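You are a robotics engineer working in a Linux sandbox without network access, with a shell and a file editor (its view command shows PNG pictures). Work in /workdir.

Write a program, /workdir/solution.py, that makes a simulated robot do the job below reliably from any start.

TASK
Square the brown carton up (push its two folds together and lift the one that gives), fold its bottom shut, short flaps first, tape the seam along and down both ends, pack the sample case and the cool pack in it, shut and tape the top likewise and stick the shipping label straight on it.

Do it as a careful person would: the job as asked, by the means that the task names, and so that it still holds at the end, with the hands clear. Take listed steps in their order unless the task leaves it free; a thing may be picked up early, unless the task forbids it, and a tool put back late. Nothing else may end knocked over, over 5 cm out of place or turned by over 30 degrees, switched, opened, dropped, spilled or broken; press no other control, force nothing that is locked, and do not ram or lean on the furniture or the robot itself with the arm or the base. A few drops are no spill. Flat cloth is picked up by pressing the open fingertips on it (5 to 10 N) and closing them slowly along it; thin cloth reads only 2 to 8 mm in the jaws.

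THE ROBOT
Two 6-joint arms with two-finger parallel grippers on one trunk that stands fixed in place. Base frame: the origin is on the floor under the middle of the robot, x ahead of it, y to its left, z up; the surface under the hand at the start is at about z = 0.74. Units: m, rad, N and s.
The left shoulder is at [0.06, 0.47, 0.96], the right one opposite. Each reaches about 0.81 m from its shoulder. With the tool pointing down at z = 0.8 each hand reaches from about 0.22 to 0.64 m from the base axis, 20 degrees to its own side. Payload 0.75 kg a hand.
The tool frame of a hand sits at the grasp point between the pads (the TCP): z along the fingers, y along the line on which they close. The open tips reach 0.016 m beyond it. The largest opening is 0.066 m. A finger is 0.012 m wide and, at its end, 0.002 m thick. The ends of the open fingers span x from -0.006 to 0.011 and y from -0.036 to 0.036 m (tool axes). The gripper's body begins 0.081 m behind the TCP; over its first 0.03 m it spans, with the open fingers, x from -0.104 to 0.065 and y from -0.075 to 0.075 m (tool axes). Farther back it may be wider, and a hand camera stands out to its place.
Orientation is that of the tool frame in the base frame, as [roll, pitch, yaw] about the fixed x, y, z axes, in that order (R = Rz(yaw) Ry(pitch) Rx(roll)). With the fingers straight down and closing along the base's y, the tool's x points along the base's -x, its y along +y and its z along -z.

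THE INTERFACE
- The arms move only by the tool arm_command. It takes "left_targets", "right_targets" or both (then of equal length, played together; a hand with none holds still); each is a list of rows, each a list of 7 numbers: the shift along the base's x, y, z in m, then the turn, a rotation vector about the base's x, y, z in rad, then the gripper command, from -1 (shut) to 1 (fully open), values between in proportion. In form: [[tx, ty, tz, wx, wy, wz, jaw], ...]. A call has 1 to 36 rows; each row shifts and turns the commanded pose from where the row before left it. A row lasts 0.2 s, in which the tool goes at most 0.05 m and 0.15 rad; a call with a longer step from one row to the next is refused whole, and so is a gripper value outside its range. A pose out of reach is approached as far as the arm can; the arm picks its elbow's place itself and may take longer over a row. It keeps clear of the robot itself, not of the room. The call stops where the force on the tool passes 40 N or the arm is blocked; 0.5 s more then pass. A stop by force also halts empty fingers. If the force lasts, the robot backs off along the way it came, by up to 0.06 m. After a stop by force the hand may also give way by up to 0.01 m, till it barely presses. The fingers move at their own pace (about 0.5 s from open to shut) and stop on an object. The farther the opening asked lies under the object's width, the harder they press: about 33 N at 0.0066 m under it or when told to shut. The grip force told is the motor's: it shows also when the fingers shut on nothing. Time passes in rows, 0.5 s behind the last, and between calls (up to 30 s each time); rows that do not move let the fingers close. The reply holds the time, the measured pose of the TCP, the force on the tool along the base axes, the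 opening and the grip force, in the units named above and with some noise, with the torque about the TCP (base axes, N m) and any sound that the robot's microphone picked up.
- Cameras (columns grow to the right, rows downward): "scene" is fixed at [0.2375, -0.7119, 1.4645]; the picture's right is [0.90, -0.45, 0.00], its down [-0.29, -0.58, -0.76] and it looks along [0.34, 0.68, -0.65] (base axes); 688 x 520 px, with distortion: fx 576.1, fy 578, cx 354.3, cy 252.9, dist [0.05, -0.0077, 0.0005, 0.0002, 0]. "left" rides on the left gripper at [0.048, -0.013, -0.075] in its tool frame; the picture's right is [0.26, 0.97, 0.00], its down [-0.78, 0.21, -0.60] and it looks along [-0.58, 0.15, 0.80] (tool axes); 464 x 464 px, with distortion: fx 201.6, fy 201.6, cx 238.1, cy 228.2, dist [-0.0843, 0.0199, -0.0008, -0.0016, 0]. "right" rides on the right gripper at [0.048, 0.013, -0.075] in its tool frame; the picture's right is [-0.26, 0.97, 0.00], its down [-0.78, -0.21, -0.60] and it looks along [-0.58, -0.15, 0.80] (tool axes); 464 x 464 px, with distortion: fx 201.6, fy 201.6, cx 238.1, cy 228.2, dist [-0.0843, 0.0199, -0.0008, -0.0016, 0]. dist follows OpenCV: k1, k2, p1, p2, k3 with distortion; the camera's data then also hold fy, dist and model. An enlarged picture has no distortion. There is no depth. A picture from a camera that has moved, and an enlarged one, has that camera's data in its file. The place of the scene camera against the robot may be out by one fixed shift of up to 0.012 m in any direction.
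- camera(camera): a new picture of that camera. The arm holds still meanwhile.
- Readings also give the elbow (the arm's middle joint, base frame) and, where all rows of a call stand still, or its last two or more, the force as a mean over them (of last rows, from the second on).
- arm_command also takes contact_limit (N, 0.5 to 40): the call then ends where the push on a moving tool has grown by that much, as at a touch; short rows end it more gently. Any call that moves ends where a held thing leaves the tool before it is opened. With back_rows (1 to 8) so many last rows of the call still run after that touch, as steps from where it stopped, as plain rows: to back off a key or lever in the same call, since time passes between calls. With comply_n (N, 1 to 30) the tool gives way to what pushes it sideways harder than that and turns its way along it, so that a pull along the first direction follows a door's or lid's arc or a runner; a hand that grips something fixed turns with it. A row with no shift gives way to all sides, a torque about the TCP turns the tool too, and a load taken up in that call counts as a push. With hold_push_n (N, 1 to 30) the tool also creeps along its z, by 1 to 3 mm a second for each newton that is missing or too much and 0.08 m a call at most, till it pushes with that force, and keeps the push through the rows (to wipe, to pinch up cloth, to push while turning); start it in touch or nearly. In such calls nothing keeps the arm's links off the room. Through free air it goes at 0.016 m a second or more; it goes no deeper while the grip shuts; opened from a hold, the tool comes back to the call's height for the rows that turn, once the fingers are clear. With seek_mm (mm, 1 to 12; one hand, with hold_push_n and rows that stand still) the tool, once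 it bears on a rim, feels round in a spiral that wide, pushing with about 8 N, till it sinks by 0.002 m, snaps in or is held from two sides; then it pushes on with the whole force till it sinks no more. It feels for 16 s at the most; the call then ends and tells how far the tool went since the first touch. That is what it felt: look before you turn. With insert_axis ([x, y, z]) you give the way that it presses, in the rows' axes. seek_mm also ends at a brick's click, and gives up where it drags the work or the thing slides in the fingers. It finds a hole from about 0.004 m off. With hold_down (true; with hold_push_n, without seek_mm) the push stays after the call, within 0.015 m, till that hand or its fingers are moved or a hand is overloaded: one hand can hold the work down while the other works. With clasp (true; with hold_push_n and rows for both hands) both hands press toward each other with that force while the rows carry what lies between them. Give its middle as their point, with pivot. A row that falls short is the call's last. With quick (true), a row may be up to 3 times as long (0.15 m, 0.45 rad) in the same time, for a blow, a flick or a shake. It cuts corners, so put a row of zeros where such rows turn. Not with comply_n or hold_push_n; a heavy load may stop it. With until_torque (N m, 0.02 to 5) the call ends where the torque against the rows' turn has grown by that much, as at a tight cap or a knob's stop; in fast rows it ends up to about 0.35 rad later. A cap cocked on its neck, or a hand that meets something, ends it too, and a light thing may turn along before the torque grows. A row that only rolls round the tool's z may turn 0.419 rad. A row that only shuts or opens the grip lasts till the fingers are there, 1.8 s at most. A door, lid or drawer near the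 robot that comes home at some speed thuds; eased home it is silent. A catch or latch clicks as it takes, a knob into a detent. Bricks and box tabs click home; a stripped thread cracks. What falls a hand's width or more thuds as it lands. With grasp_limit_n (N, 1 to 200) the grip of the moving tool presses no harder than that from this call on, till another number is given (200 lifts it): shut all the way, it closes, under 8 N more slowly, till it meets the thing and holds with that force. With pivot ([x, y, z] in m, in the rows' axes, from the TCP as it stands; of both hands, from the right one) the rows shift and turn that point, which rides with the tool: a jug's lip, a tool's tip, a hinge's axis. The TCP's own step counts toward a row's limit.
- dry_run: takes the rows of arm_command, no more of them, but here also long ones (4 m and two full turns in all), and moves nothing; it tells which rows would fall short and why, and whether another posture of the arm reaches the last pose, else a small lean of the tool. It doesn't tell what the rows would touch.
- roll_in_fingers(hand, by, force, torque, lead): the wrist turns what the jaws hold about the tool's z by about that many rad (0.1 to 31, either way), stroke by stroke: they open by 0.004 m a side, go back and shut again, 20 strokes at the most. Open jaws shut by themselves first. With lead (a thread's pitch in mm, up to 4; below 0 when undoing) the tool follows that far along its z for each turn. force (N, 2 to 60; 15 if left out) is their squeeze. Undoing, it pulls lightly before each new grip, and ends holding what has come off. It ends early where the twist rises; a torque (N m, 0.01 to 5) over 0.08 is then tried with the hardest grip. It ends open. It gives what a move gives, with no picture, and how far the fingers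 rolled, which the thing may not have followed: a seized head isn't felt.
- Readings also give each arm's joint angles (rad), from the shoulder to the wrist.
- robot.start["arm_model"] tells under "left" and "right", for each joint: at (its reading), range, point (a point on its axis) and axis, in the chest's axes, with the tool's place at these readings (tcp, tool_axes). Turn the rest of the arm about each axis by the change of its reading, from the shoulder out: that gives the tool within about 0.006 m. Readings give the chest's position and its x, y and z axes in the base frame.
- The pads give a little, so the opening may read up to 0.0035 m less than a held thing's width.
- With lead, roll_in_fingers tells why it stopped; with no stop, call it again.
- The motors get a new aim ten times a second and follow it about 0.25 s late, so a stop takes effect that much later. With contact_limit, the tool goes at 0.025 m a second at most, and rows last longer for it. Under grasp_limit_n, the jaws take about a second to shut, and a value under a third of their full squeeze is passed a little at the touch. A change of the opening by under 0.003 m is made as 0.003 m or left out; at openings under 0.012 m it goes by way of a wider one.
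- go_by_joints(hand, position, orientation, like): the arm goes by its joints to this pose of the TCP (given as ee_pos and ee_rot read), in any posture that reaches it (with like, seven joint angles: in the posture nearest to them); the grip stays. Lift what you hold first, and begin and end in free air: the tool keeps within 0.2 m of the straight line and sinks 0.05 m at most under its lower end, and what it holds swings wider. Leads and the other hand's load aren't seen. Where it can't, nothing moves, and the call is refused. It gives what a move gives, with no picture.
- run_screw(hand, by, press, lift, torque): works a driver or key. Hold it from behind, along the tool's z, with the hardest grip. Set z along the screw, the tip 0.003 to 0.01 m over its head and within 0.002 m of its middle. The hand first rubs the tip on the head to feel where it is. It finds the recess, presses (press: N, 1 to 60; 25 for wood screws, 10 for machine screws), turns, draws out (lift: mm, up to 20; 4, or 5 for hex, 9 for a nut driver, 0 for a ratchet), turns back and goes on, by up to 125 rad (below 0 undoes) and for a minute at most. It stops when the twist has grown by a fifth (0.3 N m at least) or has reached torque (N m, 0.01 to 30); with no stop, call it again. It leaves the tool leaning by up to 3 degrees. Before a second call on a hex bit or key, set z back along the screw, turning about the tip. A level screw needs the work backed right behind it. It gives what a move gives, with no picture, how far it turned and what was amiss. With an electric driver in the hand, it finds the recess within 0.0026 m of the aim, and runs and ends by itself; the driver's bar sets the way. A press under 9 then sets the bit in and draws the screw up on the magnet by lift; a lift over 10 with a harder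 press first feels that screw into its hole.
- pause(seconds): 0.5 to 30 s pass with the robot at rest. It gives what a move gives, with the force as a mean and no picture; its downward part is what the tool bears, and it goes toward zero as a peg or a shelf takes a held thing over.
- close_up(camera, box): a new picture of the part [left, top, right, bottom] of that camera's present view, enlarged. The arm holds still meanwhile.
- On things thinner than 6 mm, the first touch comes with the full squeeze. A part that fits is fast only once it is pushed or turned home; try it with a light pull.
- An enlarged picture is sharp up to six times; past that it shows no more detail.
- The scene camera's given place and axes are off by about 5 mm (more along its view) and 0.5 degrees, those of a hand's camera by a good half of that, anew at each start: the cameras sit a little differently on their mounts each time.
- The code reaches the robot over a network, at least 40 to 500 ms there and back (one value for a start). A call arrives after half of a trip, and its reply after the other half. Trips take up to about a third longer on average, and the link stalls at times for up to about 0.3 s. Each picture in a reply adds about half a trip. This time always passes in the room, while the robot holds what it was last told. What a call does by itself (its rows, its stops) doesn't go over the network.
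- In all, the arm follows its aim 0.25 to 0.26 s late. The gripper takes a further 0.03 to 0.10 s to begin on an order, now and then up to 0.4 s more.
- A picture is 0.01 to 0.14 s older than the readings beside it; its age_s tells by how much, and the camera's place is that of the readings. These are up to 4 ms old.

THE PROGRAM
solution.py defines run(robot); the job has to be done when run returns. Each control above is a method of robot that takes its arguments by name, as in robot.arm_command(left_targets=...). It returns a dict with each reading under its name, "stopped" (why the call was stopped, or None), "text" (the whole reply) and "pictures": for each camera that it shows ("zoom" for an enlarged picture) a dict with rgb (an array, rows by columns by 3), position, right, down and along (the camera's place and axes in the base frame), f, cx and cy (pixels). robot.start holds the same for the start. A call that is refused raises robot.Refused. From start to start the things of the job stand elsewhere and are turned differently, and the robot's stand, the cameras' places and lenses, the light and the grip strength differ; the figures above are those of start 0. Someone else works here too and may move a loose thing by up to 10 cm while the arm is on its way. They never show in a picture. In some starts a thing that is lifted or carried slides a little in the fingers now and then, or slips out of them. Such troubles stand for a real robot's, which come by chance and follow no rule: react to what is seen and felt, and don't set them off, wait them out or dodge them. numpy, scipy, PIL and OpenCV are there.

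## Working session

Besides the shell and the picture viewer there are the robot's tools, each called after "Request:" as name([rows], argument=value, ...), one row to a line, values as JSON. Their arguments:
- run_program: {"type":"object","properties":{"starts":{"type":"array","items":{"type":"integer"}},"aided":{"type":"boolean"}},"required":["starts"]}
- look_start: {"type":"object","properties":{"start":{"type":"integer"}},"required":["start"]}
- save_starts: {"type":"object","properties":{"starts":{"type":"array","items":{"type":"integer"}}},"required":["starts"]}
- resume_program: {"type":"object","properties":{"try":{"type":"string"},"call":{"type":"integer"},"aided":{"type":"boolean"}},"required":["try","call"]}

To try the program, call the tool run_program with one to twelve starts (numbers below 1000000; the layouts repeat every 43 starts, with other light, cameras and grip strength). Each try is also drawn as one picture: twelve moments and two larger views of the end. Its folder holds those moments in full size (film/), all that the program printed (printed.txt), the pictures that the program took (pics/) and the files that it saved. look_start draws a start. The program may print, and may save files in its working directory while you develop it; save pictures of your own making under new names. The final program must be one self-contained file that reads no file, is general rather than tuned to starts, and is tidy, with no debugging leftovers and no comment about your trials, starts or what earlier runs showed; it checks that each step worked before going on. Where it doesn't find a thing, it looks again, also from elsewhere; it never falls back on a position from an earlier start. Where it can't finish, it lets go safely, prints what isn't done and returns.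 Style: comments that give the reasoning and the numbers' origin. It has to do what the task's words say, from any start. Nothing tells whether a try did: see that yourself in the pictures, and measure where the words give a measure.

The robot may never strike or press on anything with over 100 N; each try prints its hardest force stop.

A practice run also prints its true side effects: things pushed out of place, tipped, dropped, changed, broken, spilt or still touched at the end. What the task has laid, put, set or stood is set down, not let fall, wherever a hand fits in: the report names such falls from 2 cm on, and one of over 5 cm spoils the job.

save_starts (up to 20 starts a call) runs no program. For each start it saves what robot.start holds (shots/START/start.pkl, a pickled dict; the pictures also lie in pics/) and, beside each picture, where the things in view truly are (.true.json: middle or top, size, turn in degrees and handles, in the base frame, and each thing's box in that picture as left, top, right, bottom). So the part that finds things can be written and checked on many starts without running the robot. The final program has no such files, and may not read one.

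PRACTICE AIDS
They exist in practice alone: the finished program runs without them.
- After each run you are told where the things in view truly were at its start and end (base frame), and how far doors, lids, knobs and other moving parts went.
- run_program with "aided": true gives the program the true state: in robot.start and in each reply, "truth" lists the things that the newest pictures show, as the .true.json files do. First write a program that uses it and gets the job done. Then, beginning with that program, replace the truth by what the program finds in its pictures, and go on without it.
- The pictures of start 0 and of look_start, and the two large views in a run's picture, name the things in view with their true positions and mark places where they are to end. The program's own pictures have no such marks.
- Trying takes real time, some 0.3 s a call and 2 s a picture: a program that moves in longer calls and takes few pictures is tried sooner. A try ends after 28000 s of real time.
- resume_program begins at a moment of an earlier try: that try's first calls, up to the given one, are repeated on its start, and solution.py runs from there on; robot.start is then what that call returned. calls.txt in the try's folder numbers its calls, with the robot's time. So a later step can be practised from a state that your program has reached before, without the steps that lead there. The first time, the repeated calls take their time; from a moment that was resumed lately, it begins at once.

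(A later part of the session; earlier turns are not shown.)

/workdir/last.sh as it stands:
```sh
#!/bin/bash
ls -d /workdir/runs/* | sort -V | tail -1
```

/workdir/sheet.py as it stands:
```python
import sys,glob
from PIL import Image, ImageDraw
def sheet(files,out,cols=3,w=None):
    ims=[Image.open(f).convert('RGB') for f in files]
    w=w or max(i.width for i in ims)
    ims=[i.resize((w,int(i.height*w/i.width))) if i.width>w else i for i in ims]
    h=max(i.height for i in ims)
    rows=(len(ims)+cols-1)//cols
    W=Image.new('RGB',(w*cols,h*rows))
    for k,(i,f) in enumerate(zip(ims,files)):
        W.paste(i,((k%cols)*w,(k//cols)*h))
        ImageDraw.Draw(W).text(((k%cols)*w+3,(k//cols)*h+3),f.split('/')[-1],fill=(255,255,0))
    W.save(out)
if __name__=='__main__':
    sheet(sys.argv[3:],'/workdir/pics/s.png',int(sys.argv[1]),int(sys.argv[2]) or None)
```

```bash
cd /workdir; ls; ls src dev; cat mk.sh res.sh; wc -l src/*.py dev/s?.py
```

```text
__pycache__
dev
last.sh
mk.sh
pics
res.sh
runs
sheet.py
shots
solution.py
src
start0
dev:
base.py
bot.py
c1.py
c2.py
cal.pkl
debug.py
e1.py
e10.py
e11.py
e12.py
e13.py
e14.py
e15.py
e16.py
e17.py
e18.py
e19.py
e2.py
e20.py
e21.py
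e22.py
e23.py
e24.py
e25.py
e26.py
e27.py
e28.py
e29.py
e3.py
e30.py
e31.py
e32.py
e33.py
e34.py
e35.py
e36.py
e37.py
e38.py
e4.py
e40.py
e5.py
e6.py
e7.py
e8.py
e9.py
f1.py
fit1.py
fit2.py
fit3.py
fit4.py
lay.py
lib.py
off.py
reach.py
s0.py
s1.py
s2.py
s3.py
s4.py
s5.py
t1.py
t2.py
t3.py
t4.py
t5.py
t6.py
t7.py
t8.py
t9.py
v1.py
v2.py
v3.py
v4.py
v5.py
v6.py
v7.py
v8.py
vis.py

src:
10_math.py
20_motion.py
30_vision.py
35_things.py
#!/bin/bash
cd /workdir; cat src/[1-8]*.py dev/debug.py "$@" > solution.py; python3 -m py_compile solution.py
#!/bin/bash
cd /workdir; L=$(./last.sh); echo $L $(date +%T); cat $L/log.txt; tail -n 8 $L/printed.txt | grep -v '^$'; python3 sheet.py ${1:-3} ${2:-450} $(ls $L/pics/*.png | grep -v /000_) 2>/dev/null
  108 src/10_math.py
  254 src/20_motion.py
  289 src/30_vision.py
  156 src/35_things.py
   86 dev/s0.py
   65 dev/s1.py
   77 dev/s2.py
   45 dev/s3.py
   36 dev/s4.py
    7 dev/s5.py
 1123 total
```

```bash
cd /workdir; cat src/10_math.py src/20_motion.py
```

```text
import re

import cv2
import numpy as np
from scipy.linalg import block_diag
from scipy.optimize import least_squares
from scipy.spatial.transform import Rotation

rad, deg = np.radians, np.degrees
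HANDS = ('left', 'right')
TABLE = 0.74


class Trouble(Exception):
    """A step cannot be done or did not work."""


# ---------------------------------------------------------------- geometry

def V(*a):
    return np.array(a, float)


X, Y, Z = np.eye(3)
ZERO = V(0, 0, 0)


def norm(v):
    return float(np.linalg.norm(v))


def unit(v):
    return np.asarray(v, float) / np.linalg.norm(v)


def rot(v):
    return cv2.Rodrigues(np.asarray(v, float))[0]


def rotvec(R):
    return Rotation.from_matrix(R).as_rotvec()


def rx(a):
    return rot(a * X)


def ry(a):
    return rot(a * Y)


def rz(a):
    return rot(a * Z)


def wrap(a, period=2 * np.pi):
    return (a + period / 2) % period - period / 2


def frame(z, x=None, y=None):
    """Axes with the given z, and x (or y) as near to the given one as possible."""
    z = unit(z)
    if x is None:
        x = np.cross(y, z)
    x = unit(x - z * (x @ z))
    return np.column_stack([x, np.cross(z, x), z])


class Pose:
    """A place and its axes. As a hand's target it also holds the jaw command (None: as before)
    and the force with which the hand is to push."""

    def __init__(self, p, R, jaw=None, push=ZERO):
        self.p, self.R, self.jaw, self.push = np.asarray(p, float), R, jaw, push

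    def __matmul__(self, o):
        if isinstance(o, Pose):
            return Pose(self.p + self.R @ o.p, self.R @ o.R, o.jaw, self.R @ o.push)
        return self.p + np.asarray(o, float) @ self.R.T

    def inv(self):
        return Pose(-self.R.T @ self.p, self.R.T)

    def but(self, shift=ZERO, jaw=None, push=None):
        return Pose(self.p + shift, self.R, self.jaw if jaw is None else jaw, self.push if push is None else push)

    def toward(self, o, f):
        return Pose(self.p + f * (o.p - self.p), rot(f * rotvec(o.R @ self.R.T)) @ self.R, o.jaw,
                    self.push + f * (o.push - self.push))

    @property
    def yaw(self):
        return float(np.arctan2(self.R[1, 0], self.R[0, 0]))


def placed(x, y, z, yaw):
    return Pose(V(x, y, z), rz(yaw))


def nudged(d):
    """A small shift and turn, given as six numbers."""
    return Pose(d[:3], rot(d[3:]))


def jaw_for(width):
    return 2 * width / 0.066 - 1


# ---------------------------------------------------------------- the arms

# Link lengths as robot.start['arm_model'] gives them; with all joints at zero the arm points straight up.
UPPER, ELBOW_OFFSET, FOREARM, HAND = 0.3, 0.0595, 0.3, 0.1998
Q_LOW = V(-3.05, -1.81, 0.04, -3.05, -1.83, -3.05)
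Q_HIGH = V(3.05, 1.22, 3.10, 3.05, 2.19, 3.05)
# How far each joint trails its aim, measured as command less reading: by friction (rad), by the arm's own
# weight (rad per m of lever) and under a load (rad per N m). The shoulder's friction grows with what it bears.
FRICTION = V(0.002, 0.001, 0.0085, 0.0045, 0.0045, 0.0035)
LOAD_FRICTION = V(0, 0.72, 0, 0, 0, 0)
SAG = V(0, 0.036, 0.029, 0.08, 0.06, 0)
GIVE = V(0.015, 0.0042, 0.0042, 0.025, 0.008, 0.08)
TIP = 0.016
# Outermost points of the gripper's body in tool axes: finger rail, both camera mounts, wrist.
BODY = V(*[(x, s * y, z) for s in (-1, 1) for x, y, z in (
    (0.02, 0.075, -0.081), (-0.02, 0.075, -0.081), (0, 0.075, -0.111), (-0.104, 0.025, -0.081),
    (-0.104, 0.025, -0.13), (0.065, 0.025, -0.065), (0.065, 0.025, -0.11), (0.03, 0.035, -0.2), (-0.03, 0.035, -0.2))])


class Arm:
    """Kinematics of one arm, and what it was last told."""

    def __init__(self, name):
        self.name = name
        self.side = 1 if name == 'left' else -1
        self.shoulder = V(0.06, 0.47 * self.side, 0.96)
        self.sign = V(-self.side, 1, 1, -self.side, 1, -self.side)
        self.goal = self.command = self.q = None
        self.drag = np.zeros(6)        # the way each joint last turned, -1 to 1
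        self.load = (0.0, ZERO)        # weight held, and where in tool axes
        self.point = TIP * Z           # what the hand pushes with, in tool axes
        self.fault = np.zeros(15)      # what the readings miss: joint offsets, a shift of the arm, a nudge of the tool

    def tool(self, q, fault=None):
        """Where the tool truly is at these joint readings."""
        fault = self.fault if fault is None else fault
        return (self.chain(q + fault[:6])[0] @ nudged(fault[9:])).but(shift=fault[6:9])

    def chain(self, q):
        """The tool's pose as it is read, with a point and the axis of each joint."""
        a = q * self.sign
        R0 = rz(a[0])
        R2 = R0 @ ry(a[1] + a[2])
        R3 = R2 @ rz(a[3])
        R = R3 @ ry(a[4]) @ rz(a[5])
        elbow = self.shoulder + R0 @ ry(a[1]) @ V(ELBOW_OFFSET, 0, UPPER)
        wrist = elbow + FOREARM * R2[:, 2]
        points = V(self.shoulder, self.shoulder, elbow, wrist, wrist, wrist)
        axes = V(Z, R0[:, 1], R0[:, 1], R2[:, 2], R3[:, 1], R[:, 2]) * self.sign[:, None]
        return Pose(wrist + HAND * R[:, 2], R), points, axes

    def stretch(self, pose):
        return norm(pose.p - HAND * pose.R[:, 2] - self.shoulder)

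    def solve(self, pose, near=None):
        """Joint readings for a true pose: those nearest to near, else with the wrist bent forward."""
        pose, offsets = pose.but(shift=-self.fault[6:9]) @ nudged(self.fault[9:]).inv(), self.fault[:6]
        return self.unchain(pose, None if near is None else near + offsets) - offsets

    def unchain(self, pose, near):
        d = pose.p - HAND * pose.R[:, 2] - self.shoulder
        upper, offset = np.hypot(UPPER, ELBOW_OFFSET), np.arctan2(ELBOW_OFFSET, UPPER)
        bend = np.arccos(np.clip((d @ d - upper ** 2 - FOREARM ** 2) / (2 * upper * FOREARM), -1, 1))
        lean = np.arctan2(np.hypot(d[0], d[1]), d[2]) - np.arctan2(FOREARM * np.sin(bend), upper + FOREARM * np.cos(bend))
        waist = np.arctan2(d[1], d[0])
        M = (rz(waist) @ ry(lean + bend)).T @ pose.R
        q = self.sign * V(waist, lean - offset, bend + offset, np.arctan2(M[1, 2], M[0, 2]),
                          np.arccos(np.clip(M[2, 2], -1, 1)), np.arctan2(M[2, 1], -M[2, 0]))
        if near is None:
            return q
        both = [near + wrap(c - near) for c in (q, q * V(1, 1, 1, 1, -1, 1) + V(0, 0, 0, np.pi, 0, np.pi))]
        return min(both, key=lambda c: norm(c - near))

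    def follow(self, poses, q=None):
        """Joint angles along a path, and the least margin (rad) to a joint's end, to the stretched elbow
        and to the straight wrist, where the forearm would have to spin."""
        qs = []
        for pose in poses:
            q = self.solve(pose, q)
            qs.append(q)
        qs = np.array(qs)
        margin = min((qs - Q_LOW).min(), (Q_HIGH - qs).min(), qs[:, 2].min() - 0.45, np.abs(qs[:, 4]).min() - 0.15)
        return qs, margin

    def bend(self, q, push):
        """How far the soft joints give way under the arm's weight, its load and a push."""
        pose, points, axes = self.chain(q)

        def torque(at, force):
            return (np.cross(at - points, force) * axes).sum(1)

        weight, where = self.load
        return (SAG * torque(points[4] + 0.08 * pose.R[:, 2], Z)
                + GIVE * (torque(pose @ self.point, push) + torque(pose @ where, weight * Z)))

    def stiffness(self):
        """Force per shift at the point that the hand pushes with."""
        _, points, axes = self.chain(self.q)
        J = np.cross(axes, self.goal @ self.point - points).T
        return np.linalg.inv(J * GIVE @ J.T)

    def aim(self, q, drag, push):
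        """The pose to command so that the joints come to rest at q while the hand pushes as asked."""
        bend = self.bend(q, push)
        return self.chain(q + bend + (FRICTION + LOAD_FRICTION * np.abs(bend)) * drag)[0]


class Rig:
    """Moves the hands through true, absolute poses."""

    def __init__(self, robot):
        self.robot, self.reply, self.halted = robot, robot.start, False
        self.arm = {h: Arm(h) for h in HANDS}
        for h, arm in self.arm.items():
            arm.q = self.joints(h)
            arm.command = arm.goal = self.raw(h).but(jaw=1.0)

    def call(self, name, **args):
        reply = getattr(self.robot, name)(**args)
        if 'left_ee_pos' in reply:
            self.reply = reply
        return reply

    def raw(self, h):
        return Pose(self.reply[h + '_ee_pos'], Rotation.from_euler('xyz', self.reply[h + '_ee_rot']).as_matrix())

    def read(self, h):
        return self.arm[h].tool(self.joints(h))

    def joints(self, h):
        return np.delete(self.reply[h + '_joint angles'], 2)

    def force(self, h):
        return V(*self.reply[h + '_contact_force'])

    def width(self, h):
        return self.reply[h + '_grip_width']

    def heard(self, sound):
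        return bool(re.search('heard:.*' + sound, self.reply['text']))

    def goal(self, h):
        return self.arm[h].goal

    def move(self, ways, step=0.03, turn=0.11, **options):
        """Each hand goes through its list of poses, the hands in step with each other. Tells if it ran through."""
        ways = {h: [w] if isinstance(w, Pose) else list(w) for h, w in ways.items()}
        paths = {h: [self.goal(h)] for h in ways}
        for i in range(max(map(len, ways.values()))):
            legs = {}
            for h, way in ways.items():
                a, b = paths[h][-1], way[min(i, len(way) - 1)]
                legs[h] = a, b if b.jaw is not None else b.but(jaw=a.jaw)
            rows = max(max(norm(b.p - a.p) / step, norm(rotvec(b.R @ a.R.T)) / turn, norm(b.push - a.push) / 3)
                       for a, b in legs.values())
            rows = max(1, int(np.ceil(rows - 1e-6)))
            for h, (a, b) in legs.items():
                paths[h] += [a.toward(b, k / rows) for k in range(1, rows + 1)]
        plans = {h: self.plan(self.arm[h], path[1:]) for h, path in paths.items()}
        count = len(next(iter(paths.values()))) - 1
        for first in range(1, count + 1, 36):
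            reply = self.call('arm_command', **options,
                              **{h + '_targets': [s[0] for s in plan[first:first + 36]] for h, plan in plans.items()})
            why = reply['stopped'] or ' '.join(l for l in reply['text'].split('\n') if 'out of reach' in l)
            row = re.search(r'row (\d+)', why)
            last = min(count, first + (int(row[1]) - 1 if row else 35))
            self.halted = why
            for h, plan in plans.items():
                arm = self.arm[h]
                _, arm.command, arm.goal, arm.q, arm.drag = plan[last]
            if 'force' in why:
                # Both commands have been reset to where the hands were, and the arms have sagged from there.
                for arm in self.arm.values():
                    arm.drag = -np.sign(arm.bend(arm.q, ZERO))
                self.trim(*HANDS)
            elif why:
                self.trim(*plans)
            if why:
                return False
        return True

    @staticmethod
    def plan(arm, path):
        q, drag, command = arm.q, arm.drag, arm.command
        plan = [(None, command, arm.goal, q, drag)]
        for pose in path:
            before, q = q, arm.solve(pose, q)
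            drag = np.clip(drag + (q - before) / 0.004, -1, 1)
            aim = arm.aim(q, drag, pose.push)
            shift, turn = aim.p - command.p, rotvec(aim.R @ command.R.T)
            shift *= min(1, 0.0499 / (norm(shift) + 1e-9))
            turn *= min(1, 0.1499 / (norm(turn) + 1e-9))
            command = Pose(command.p + shift, rot(turn) @ command.R)
            plan.append(([*map(float, shift), *map(float, turn), float(pose.jaw)], command, pose, q, drag))
        return plan

    def trim(self, *hands):
        """Take the hand as being just where it was meant to be. Rows are relative, so the moves that follow
        make up for whatever it was off by."""
        for h in hands:
            arm = self.arm[h]
            arm.goal = self.read(h).but(jaw=arm.goal.jaw, push=ZERO)
            arm.q = arm.solve(arm.goal, self.joints(h))
            arm.command = arm.aim(arm.q, arm.drag, ZERO)

    def settle(self, targets, within=0.0015, **options):
        """Move through free air, and correct what the readings show to be left over."""
        self.move(targets, **options)
        ends = {h: w if isinstance(w, Pose) else w[-1] for h, w in targets.items()}
        for _ in range(2):
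            off = {h: end for h, end in ends.items() if norm(self.read(h).p - end.p) > within}
            if not off or self.halted:
                break
            self.trim(*off)
            self.move(off)

    def bear(self, ways, most):
        """Follow paths against a load that is not well known: after each leg the hands push harder or less hard,
        by what they lag, up to most newtons on top of what was planned."""
        extra = {h: ZERO for h in ways}
        for legs in zip(*ways.values()):
            if not self.move({h: leg.but(push=leg.push + extra[h]) for h, leg in zip(ways, legs)}, step=0.008):
                return False
            for h, leg in zip(ways, legs):
                arm = self.arm[h]
                extra[h] = extra[h] + 0.6 * arm.stiffness() @ (leg @ arm.point - self.read(h) @ arm.point)
                extra[h] *= min(1, most / (norm(extra[h]) + 1e-9))
        return True

    def swing(self, targets):
        """Go by evenly turning joints to poses in free air, given with the joint angles to end in."""
        qs = {h: (self.arm[h].q, q) for h, (_, q) in targets.items()}
        for h, (a, b) in list(qs.items()):
            if a[4] * b[4] < 0:
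                self.flip(h, *targets[h])
                del qs[h]
        if qs:
            n = int(max(np.abs(b - a).max() for a, b in qs.values()) / 0.1) + 1
            self.move({h: [self.arm[h].tool(a + (b - a) * k / n).but(jaw=targets[h][0].jaw) for k in range(1, n + 1)]
                       for h, (a, b) in qs.items()}, step=0.045, turn=0.14)

    def flip(self, h, pose, q):
        """Rows cannot take the wrist through its straight position; the robot's own joint move can."""
        arm = self.arm[h]
        raw = arm.chain(q)[0]
        self.call('go_by_joints', hand=h, position=raw.p.tolist(), like=np.insert(q, 2, 0).tolist(),
                  orientation=Rotation.from_matrix(raw.R).as_euler('xyz').tolist())
        arm.command, arm.goal, arm.drag = raw, pose.but(jaw=arm.goal.jaw), np.zeros(6)
        arm.q = arm.solve(pose, self.joints(h))

    def pause(self, seconds):
        self.call('pause', seconds=seconds)
```

```bash
cd /workdir; cat src/30_vision.py
```

```text
# ---------------------------------------------------------------- seeing
# A thing is a list of convex solids, each (colour, corners), built from a few numbers. It is measured by
# moving those numbers until the solids' outline lies on the edges of that colour in all pictures at once.

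# For each colour, the mix of R, G and B in which its edges stand out. With the table taken as white, the
# differences are blind to shadows on the table.
CONTRAST = dict(card=(1, 0, -1), orange=(1, 0, -1), blue=(-1, 0, 1), red=(1, -2, 1), roll=(1, 0, -1),
                white=(1, 1, 1), black=(-1, -1, -1))
# How far (m, rad) the cameras may be from where they are told to be. A hand: as in Arm.fault; the wrist joints
# are off by degrees. The scene camera: a shift and a turn. On top of that, from one picture to the next: SLIP.
FAULT = dict(hand=np.r_[rad([1.3, 0.5, 0.5, 2.5, 2.5, 3]), [0.007] * 3, [0.0015] * 3, [rad(0.4)] * 3],
             scene=np.repeat([0.01, rad(0.6)], 3))
SLIP = dict(hand=np.repeat([0.001, rad(0.25)], 3), scene=np.repeat([0.0005, rad(0.03)], 3))
SAMPLE_STEP = 5         # px between the samples along an outline
EDGE_NOISE = 1.0        # px; more than a single edge's, as neighbouring samples err together


def given_pose(picture):
    return Pose(picture['position'], np.column_stack([picture[k] for k in ('right', 'down', 'along')]))


class Eye:
    """A camera: what carries it, its place on that, and the colour that the table has in its pictures."""

    def __init__(self, name, part, arm=None, told=nudged(np.zeros(6))):
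        self.name, self.part, self.arm, self.kind = name, part, arm, 'hand' if arm else 'scene'
        self.told = self.mount = told
        self.white = None


class Optics:
    """The three cameras, and all that is known of their faults: one vector with its covariance."""

    def __init__(self, arms, told):
        self.eye = {h: Eye(h, slice(15 * i, 15 * i + 15), arms[h], told[h]) for i, h in enumerate(HANDS)}
        self.eye['scene'] = Eye('scene', slice(30, 36))
        self.fault = np.zeros(36)
        self.unknown = np.diag(np.concatenate([FAULT[e.kind] for e in self.eye.values()]) ** 2)
        # The faults are such that a hand pointing down over the table is within some millimetres of its reading.
        rows = []
        for h, arm in arms.items():
            q = arm.solve(Pose(V(0.4, 0.15 * arm.side, 0.85), frame(-Z, x=-X)))
            rows.append(np.zeros((3, 36)))
            rows[-1][:, self.eye[h].part] = V(*[arm.tool(q, d).p - arm.tool(q).p for d in 1e-5 * np.eye(15)]).T / 1e-5
        J = np.vstack(rows) / 0.004
        self.covariance = self.unknown = np.linalg.inv(np.linalg.inv(self.unknown) + J.T @ J)

    def learn(self, fit):
        """Keep what a fit has shown. A little is forgotten each time, as the faults also depend on the posture."""
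        self.fault, self.covariance = fit.fault, fit.covariance + 0.002 * self.unknown
        for eye in self.eye.values():
            if eye.arm:
                arm = eye.arm
                arm.fault = self.fault[eye.part]
                arm.goal = arm.tool(arm.q).but(jaw=arm.goal.jaw, push=arm.goal.push)


class View:
    """One picture, without distortion and sorted into colours."""

    def __init__(self, optics, name, picture):
        self.optics, self.eye = optics, optics.eye[name]
        self.raw = given_pose(picture) @ self.eye.told.inv()
        self.q = self.eye.arm.unchain(self.raw, self.eye.arm.q) if self.eye.arm else None
        self.f, self.c = V(picture['f'], picture.get('fy', picture['f'])), V(picture['cx'], picture['cy'])
        rgb = np.asarray(picture['rgb'], np.uint8)
        if 'dist' in picture:
            K = V((self.f[0], 0, self.c[0]), (0, self.f[1], self.c[1]), (0, 0, 1))
            rgb = cv2.undistort(rgb, K, V(*picture['dist']))
        self.size = V(*rgb.shape[1::-1])
        self.place()
        if self.eye.white is None:
            self.eye.white = self.table_colour(rgb)
        self.rgb = ((rgb + 1.0) / self.eye.white).astype(np.float32)
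        self.masks = self.sort_colours()

    def carried(self, fault):
        return self.eye.arm.tool(self.q, fault) if self.eye.arm else self.raw @ nudged(fault)

    def place(self, fault=None, slip=np.zeros(6)):
        self.carrier = self.carried((self.optics.fault if fault is None else fault)[self.eye.part]) @ nudged(slip)
        self.camera = self.carrier @ self.eye.mount

    def sway(self):
        """How each fault shifts and turns what carries the camera, in its own axes."""
        fault, sway = self.optics.fault[self.eye.part], np.zeros((6, 36))
        back = self.carried(fault).inv()
        moved = [back @ self.carried(fault + d) for d in 1e-4 * np.eye(len(fault))]
        sway[:, self.eye.part] = V(*[np.r_[m.p, rotvec(m.R)] for m in moved]).T / 1e-4
        return sway

    def project(self, points):
        d = (points - self.camera.p) @ self.camera.R
        return self.c + self.f * d[..., :2] / np.maximum(d[..., 2:], 0.02), d[..., 2]

    def sees(self, uv, depth, border=3):
        return (depth > 0.03) & (uv > border).all(-1) & (uv < self.size - 1 - border).all(-1)

    def on_level(self, uv, z):
        d = np.concatenate([(uv - self.c) / self.f, np.ones(uv.shape[:-1] + (1,))], -1) @ self.camera.R.T
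        return self.camera.p + d * (z - self.camera.p[2]) / np.minimum(d[..., 2:], -0.05)

    def table_colour(self, rgb):
        """The commonest pale colour where the table must be."""
        x, y = np.meshgrid(np.arange(0.27, 0.75, 0.008), np.arange(-0.5, 0.6, 0.008))
        uv, depth = self.project(np.column_stack([x.ravel(), y.ravel(), np.full(x.size, TABLE)]))
        u, v = uv[self.sees(uv, depth)].astype(int).T
        p = cv2.blur(rgb, (5, 5))[v, u] + 1.0
        tint = np.log(p[:, ::2] / p[:, 1:2])
        pale = (p[:, 1] > 80) & (np.abs(tint - (-0.11, -0.03)) < 0.23).all(1)
        if pale.sum() < 100:
            raise Trouble('the %s camera does not see the table' % self.eye.name)
        p, tint = p[pale], tint[pale]
        near = np.linalg.norm(tint[::10, None] - tint, axis=2) < 0.03
        return np.median(p[near[(near @ p[:, 1]).argmax()]], 0)

    def sort_colours(self):
        """Tints are log(R/G) and log(B/G): card (0.33, -0.43), tape (0.5, -0.9), sample case (0.75, -1.0),
        gun (1.1, -0.2), cool pack (-0.2, 0.15), label (0.12, -0.1); the robot is dark and nearly grey."""
        R, G, B = cv2.split(cv2.GaussianBlur(self.rgb, (0, 0), 0.8) + 0.01)
        r, b, top = np.log(R / G), np.log(B / G), np.maximum(np.maximum(R, G), B)
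        warm = (r - b > 0.52) & (R - B > 0.07)
        red = warm & (r > 0.45) & (b > -0.5 * r)
        orange = warm & ~red & (r > 0.59 - np.maximum(0, b + 0.75) * 0.35)
        card = warm & ~red & ~orange & (r > 0.2)
        masks = dict(card=card, orange=orange, red=red, roll=warm & (red | (r - b > 0.98)),
                     blue=(b - r > 0.17) & (b > 0.03) & (top > 0.2), white=(top > 0.85) & (r > 0.05) & ~warm,
                     black=(top < 0.36) & ~warm, dim=(top < 0.5) & ~warm)
        square = np.ones((3, 3), np.uint8)
        for colour, mask in masks.items():
            mask = cv2.morphologyEx(cv2.morphologyEx(mask.astype(np.uint8), cv2.MORPH_OPEN, square), cv2.MORPH_CLOSE, square)
            if colour in ('orange', 'blue', 'white'):       # these have print on them
                cv2.drawContours(mask, cv2.findContours(mask, cv2.RETR_EXTERNAL, cv2.CHAIN_APPROX_SIMPLE)[0], -1, 1, -1)
            masks[colour] = mask
        return masks

    def hidden(self, colour):
        """Where the robot may be in the way. White and black things are told by brightness alone."""
        return self.masks['dim'] * (colour not in ('white', 'black')) & ~self.masks[colour]

    def draw(self, solids, scale=1.0):
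        """For each colour, the part of the picture that the solids cover."""
        covers = {}
        for colour, corners in solids:
            cover = covers.setdefault(colour, np.zeros((self.size[::-1] * scale).astype(int), np.uint8))
            uv, depth = self.project(corners)
            if depth.max() > 0.03:
                cv2.fillConvexPoly(cover, cv2.convexHull((uv * scale * 8).astype(np.int32)), 1, shift=3)
        return covers

    def outline(self, solids):
        """Samples of the outline: their colours, the weights of the corners that they lie between, their places
        in the picture and the way out."""
        corners = np.vstack([c for _, c in solids])
        at, _ = self.project(corners)
        first, hulls, samples = 0, [], []
        for colour, own in solids:
            i = first + cv2.convexHull(at[first:first + len(own)].astype(np.float32), returnPoints=False)[:, 0]
            j = np.roll(i, -1)
            lengths = np.linalg.norm(at[j] - at[i], axis=1)
            normals = (at[j] - at[i])[:, ::-1] * (1, -1) / (lengths[:, None] + 1e-9)
            hulls.append((colour, normals, (normals * at[i]).sum(1)))
            for a, b, normal, count in zip(i, j, normals, np.minimum(80, lengths / SAMPLE_STEP + 0.5).astype(int)):
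                samples += [(len(hulls) - 1, a, b, (k + 0.5) / count, *normal) for k in range(count)]
            first += len(own)
        samples = V(*samples).reshape(-1, 6)
        (owner, a, b), share, out = samples[:, :3].astype(int).T, samples[:, 3], samples[:, 4:]
        colours = np.array([colour for colour, _ in solids])[owner]
        weights = np.eye(first)[a] * (1 - share[:, None]) + np.eye(first)[b] * share[:, None]
        uv, depth = self.project(weights @ corners)
        keep = self.sees(uv, depth, 5)
        for colour, normals, limits in hulls:
            for beyond in (0.1, 3):
                keep &= (colours != colour) | ((uv + beyond * out) @ normals.T > limits).any(1)
        return colours[keep], weights[keep], uv[keep], out[keep]

    def edges(self, colour, uv, out, reach):
        """How far outward of each sample the colour ends (nan: nowhere near), and which samples can be judged."""
        t = np.arange(-reach - 3, reach + 4)
        line = uv[:, None] + t[:, None] * out[:, None]
        inside, hidden = sample(self.masks[colour], line) > 0, sample(self.hidden(colour), line, 1) > 0
        ends = inside[:, 2:-4] & inside[:, 3:-3] & ~inside[:, 4:-2] & ~inside[:, 6:] & ~hidden[:, 5:-1] & ~hidden[:, 6:]
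        cost = np.where(ends, np.abs(t[3:-3] + 0.5), np.inf)
        rough = t[3:-3][cost.argmin(1)] + 0.5
        # To a fraction of a pixel: the middle of the contrast's fall.
        s = np.arange(-3.5, 4)
        line = uv[:, None] + (rough[:, None] + s)[..., None] * out[:, None]
        fall = np.maximum(0, -np.diff(sample(self.rgb, line, smooth=True) @ V(*CONTRAST[colour]), axis=1)) ** 2 + 1e-12
        offset = np.where(ends.any(1), rough + fall @ (s[1:] - 0.5) / fall.sum(1), np.nan)
        return offset, ~hidden[:, reach:reach + 7].any(1)


def sample(image, uv, beyond=0, smooth=False):
    flat = uv.reshape(-1, 1, 2).astype(np.float32)
    if not len(flat):
        return np.zeros(uv.shape[:-1] + image.shape[2:])
    parts = [cv2.remap(image, flat[k:k + 30000], None, cv2.INTER_LINEAR if smooth else cv2.INTER_NEAREST, borderValue=beyond)
             for k in range(0, len(flat), 30000)]
    return np.concatenate(parts).reshape(uv.shape[:-1] + image.shape[2:])


class Fit:
    """The numbers of a shape that suit the pictures best, how sure each is, and how much of the outline was met.
    The cameras' faults and slips are solved for as well, unless the shape is fixed to the hand that looks."""

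    def __init__(self, shape, guess, spread, views, reaches=(20, 12, 8, 5, 3, 3), in_hand=False):
        optics, n = views[0].optics, len(guess)
        start = np.r_[guess, optics.fault, np.zeros(6 * len(views))]
        prior = np.linalg.inv(block_diag(np.diag(V(*spread) ** 2), optics.covariance,
                                         *[np.diag(SLIP[view.eye.kind] ** 2) for view in views]))
        sways = [np.hstack([view.sway(), np.eye(6 * len(views))[6 * i:6 * i + 6]]) * (not in_hand) for i, view in enumerate(views)]
        state = start
        for reach in reaches:
            for view, slip in zip(views, state[n + 36:].reshape(-1, 6)):
                view.place(state[n:n + 36], slip)
            J, offsets, judged = self.measure(shape, state[:n], views, sways, reach)
            J, e, step = J[np.isfinite(offsets)], offsets[np.isfinite(offsets)], 0 * state
            # Edges that belong to something else lose their weight round by round.
            for scale in (reach, reach / 2, reach / 4):
                w = 1 / (1 + ((e - J @ step) / scale) ** 2) / max(EDGE_NOISE, reach / 2) ** 2
                normal = prior + J.T @ (w[:, None] * J)
                step = np.linalg.solve(normal, J.T @ (w * e) - prior @ (state - start))
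            state = state + step
        covariance = np.linalg.inv(normal)
        self.x, self.spread = state[:n], np.sqrt(np.diag(covariance)[:n])
        self.fault, self.covariance = state[n:n + 36], covariance[n:n + 36, n:n + 36]
        self.met = int((np.abs(np.nan_to_num(offsets, nan=9))[judged] < 2.5).sum())
        self.share = self.met / max(1, judged.sum())

    @staticmethod
    def measure(shape, x, views, sways, reach):
        """The edges' offsets from the outline, and how the outline moves with each unknown."""
        solids = shape(x)
        corners = np.vstack([c for _, c in solids])
        moves = [(np.vstack([c for _, c in shape(x + d)]) - corners) / 1e-4 for d in 1e-4 * np.eye(len(x))]
        Js, offsets, judged = [np.zeros((0, len(x) + sways[0].shape[1]))], [np.zeros(0)], [np.zeros(0, bool)]
        for view, sway in zip(views, sways):
            colours, weights, uv, out = view.outline(solids)
            camera, carrier, points = view.camera, view.carrier, weights @ corners
            depth = (points - camera.p) @ camera.R[:, 2]
            slope = np.column_stack([out * view.f, -(out * (uv - view.c)).sum(1)]) / depth[:, None] @ camera.R.T
            J = np.column_stack([(slope * (weights @ move)).sum(1) for move in moves]
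                                + [-np.hstack([slope @ carrier.R, np.cross(points - carrier.p, slope) @ carrier.R]) @ sway])
            for colour in sorted(set(colours)):
                mine = colours == colour
                offset, plain = view.edges(colour, uv[mine], out[mine], reach)
                Js.append(J[mine])
                offsets.append(offset)
                judged.append(plain)
        return np.vstack(Js), np.concatenate(offsets), np.concatenate(judged)


def search(shape, guess, views, yaws):
    """A rough place from nothing: the shape is tried on every patch of its colour, at each of the yaws, and the
    best tries are shifted and turned until they cover the most of that colour and the least of anything else."""
    solids, gains, tries = shape(V(*guess)), [], []
    colour = solids[0][0]
    for view in views:
        view.place()
        size = tuple((view.size / 4).astype(int))
        gains.append({c: cv2.resize(2.0 * view.masks[c] + view.hidden(c) - 1, size, interpolation=cv2.INTER_AREA)
                      for c in {c for c, _ in solids}})
        _, _, stats, centres = cv2.connectedComponentsWithStats(view.masks[colour])
        for k in 1 + np.argsort(-stats[1:, 4])[:3]:
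            for yaw in yaws:
                x = V(0, 0, yaw, *guess[3:])
                middle = np.vstack([p for c, p in shape(x) if c == colour]).mean(0)
                x[:2] = (view.on_level(centres[k], middle[2]) - middle)[:2]
                if stats[k, 4] > 60 and 0.1 < x[0] < 0.9 and abs(x[1]) < 0.8:
                    tries.append(x)

    def gain(x):
        solids = shape(x)
        return sum(g[c][cover > 0].sum() for view, g in zip(views, gains) for c, cover in view.draw(solids, 0.25).items())

    def climb(x):
        best = gain(x)
        for step in (0.04, 0.02, 0.01, 0.005):
            moves = [s * d for d in np.eye(len(x))[:3] * V(step, step, 6 * step)[:, None] for s in (1, -1)]
            for _ in range(8):
                value, k = max((gain(x + d), k) for k, d in enumerate(moves))
                if value <= best:
                    break
                best, x = value, x + moves[k]
        return best, x

    return [x for _, x in sorted(map(climb, sorted(tries, key=gain)[-3:]), key=lambda t: -t[0])]
```

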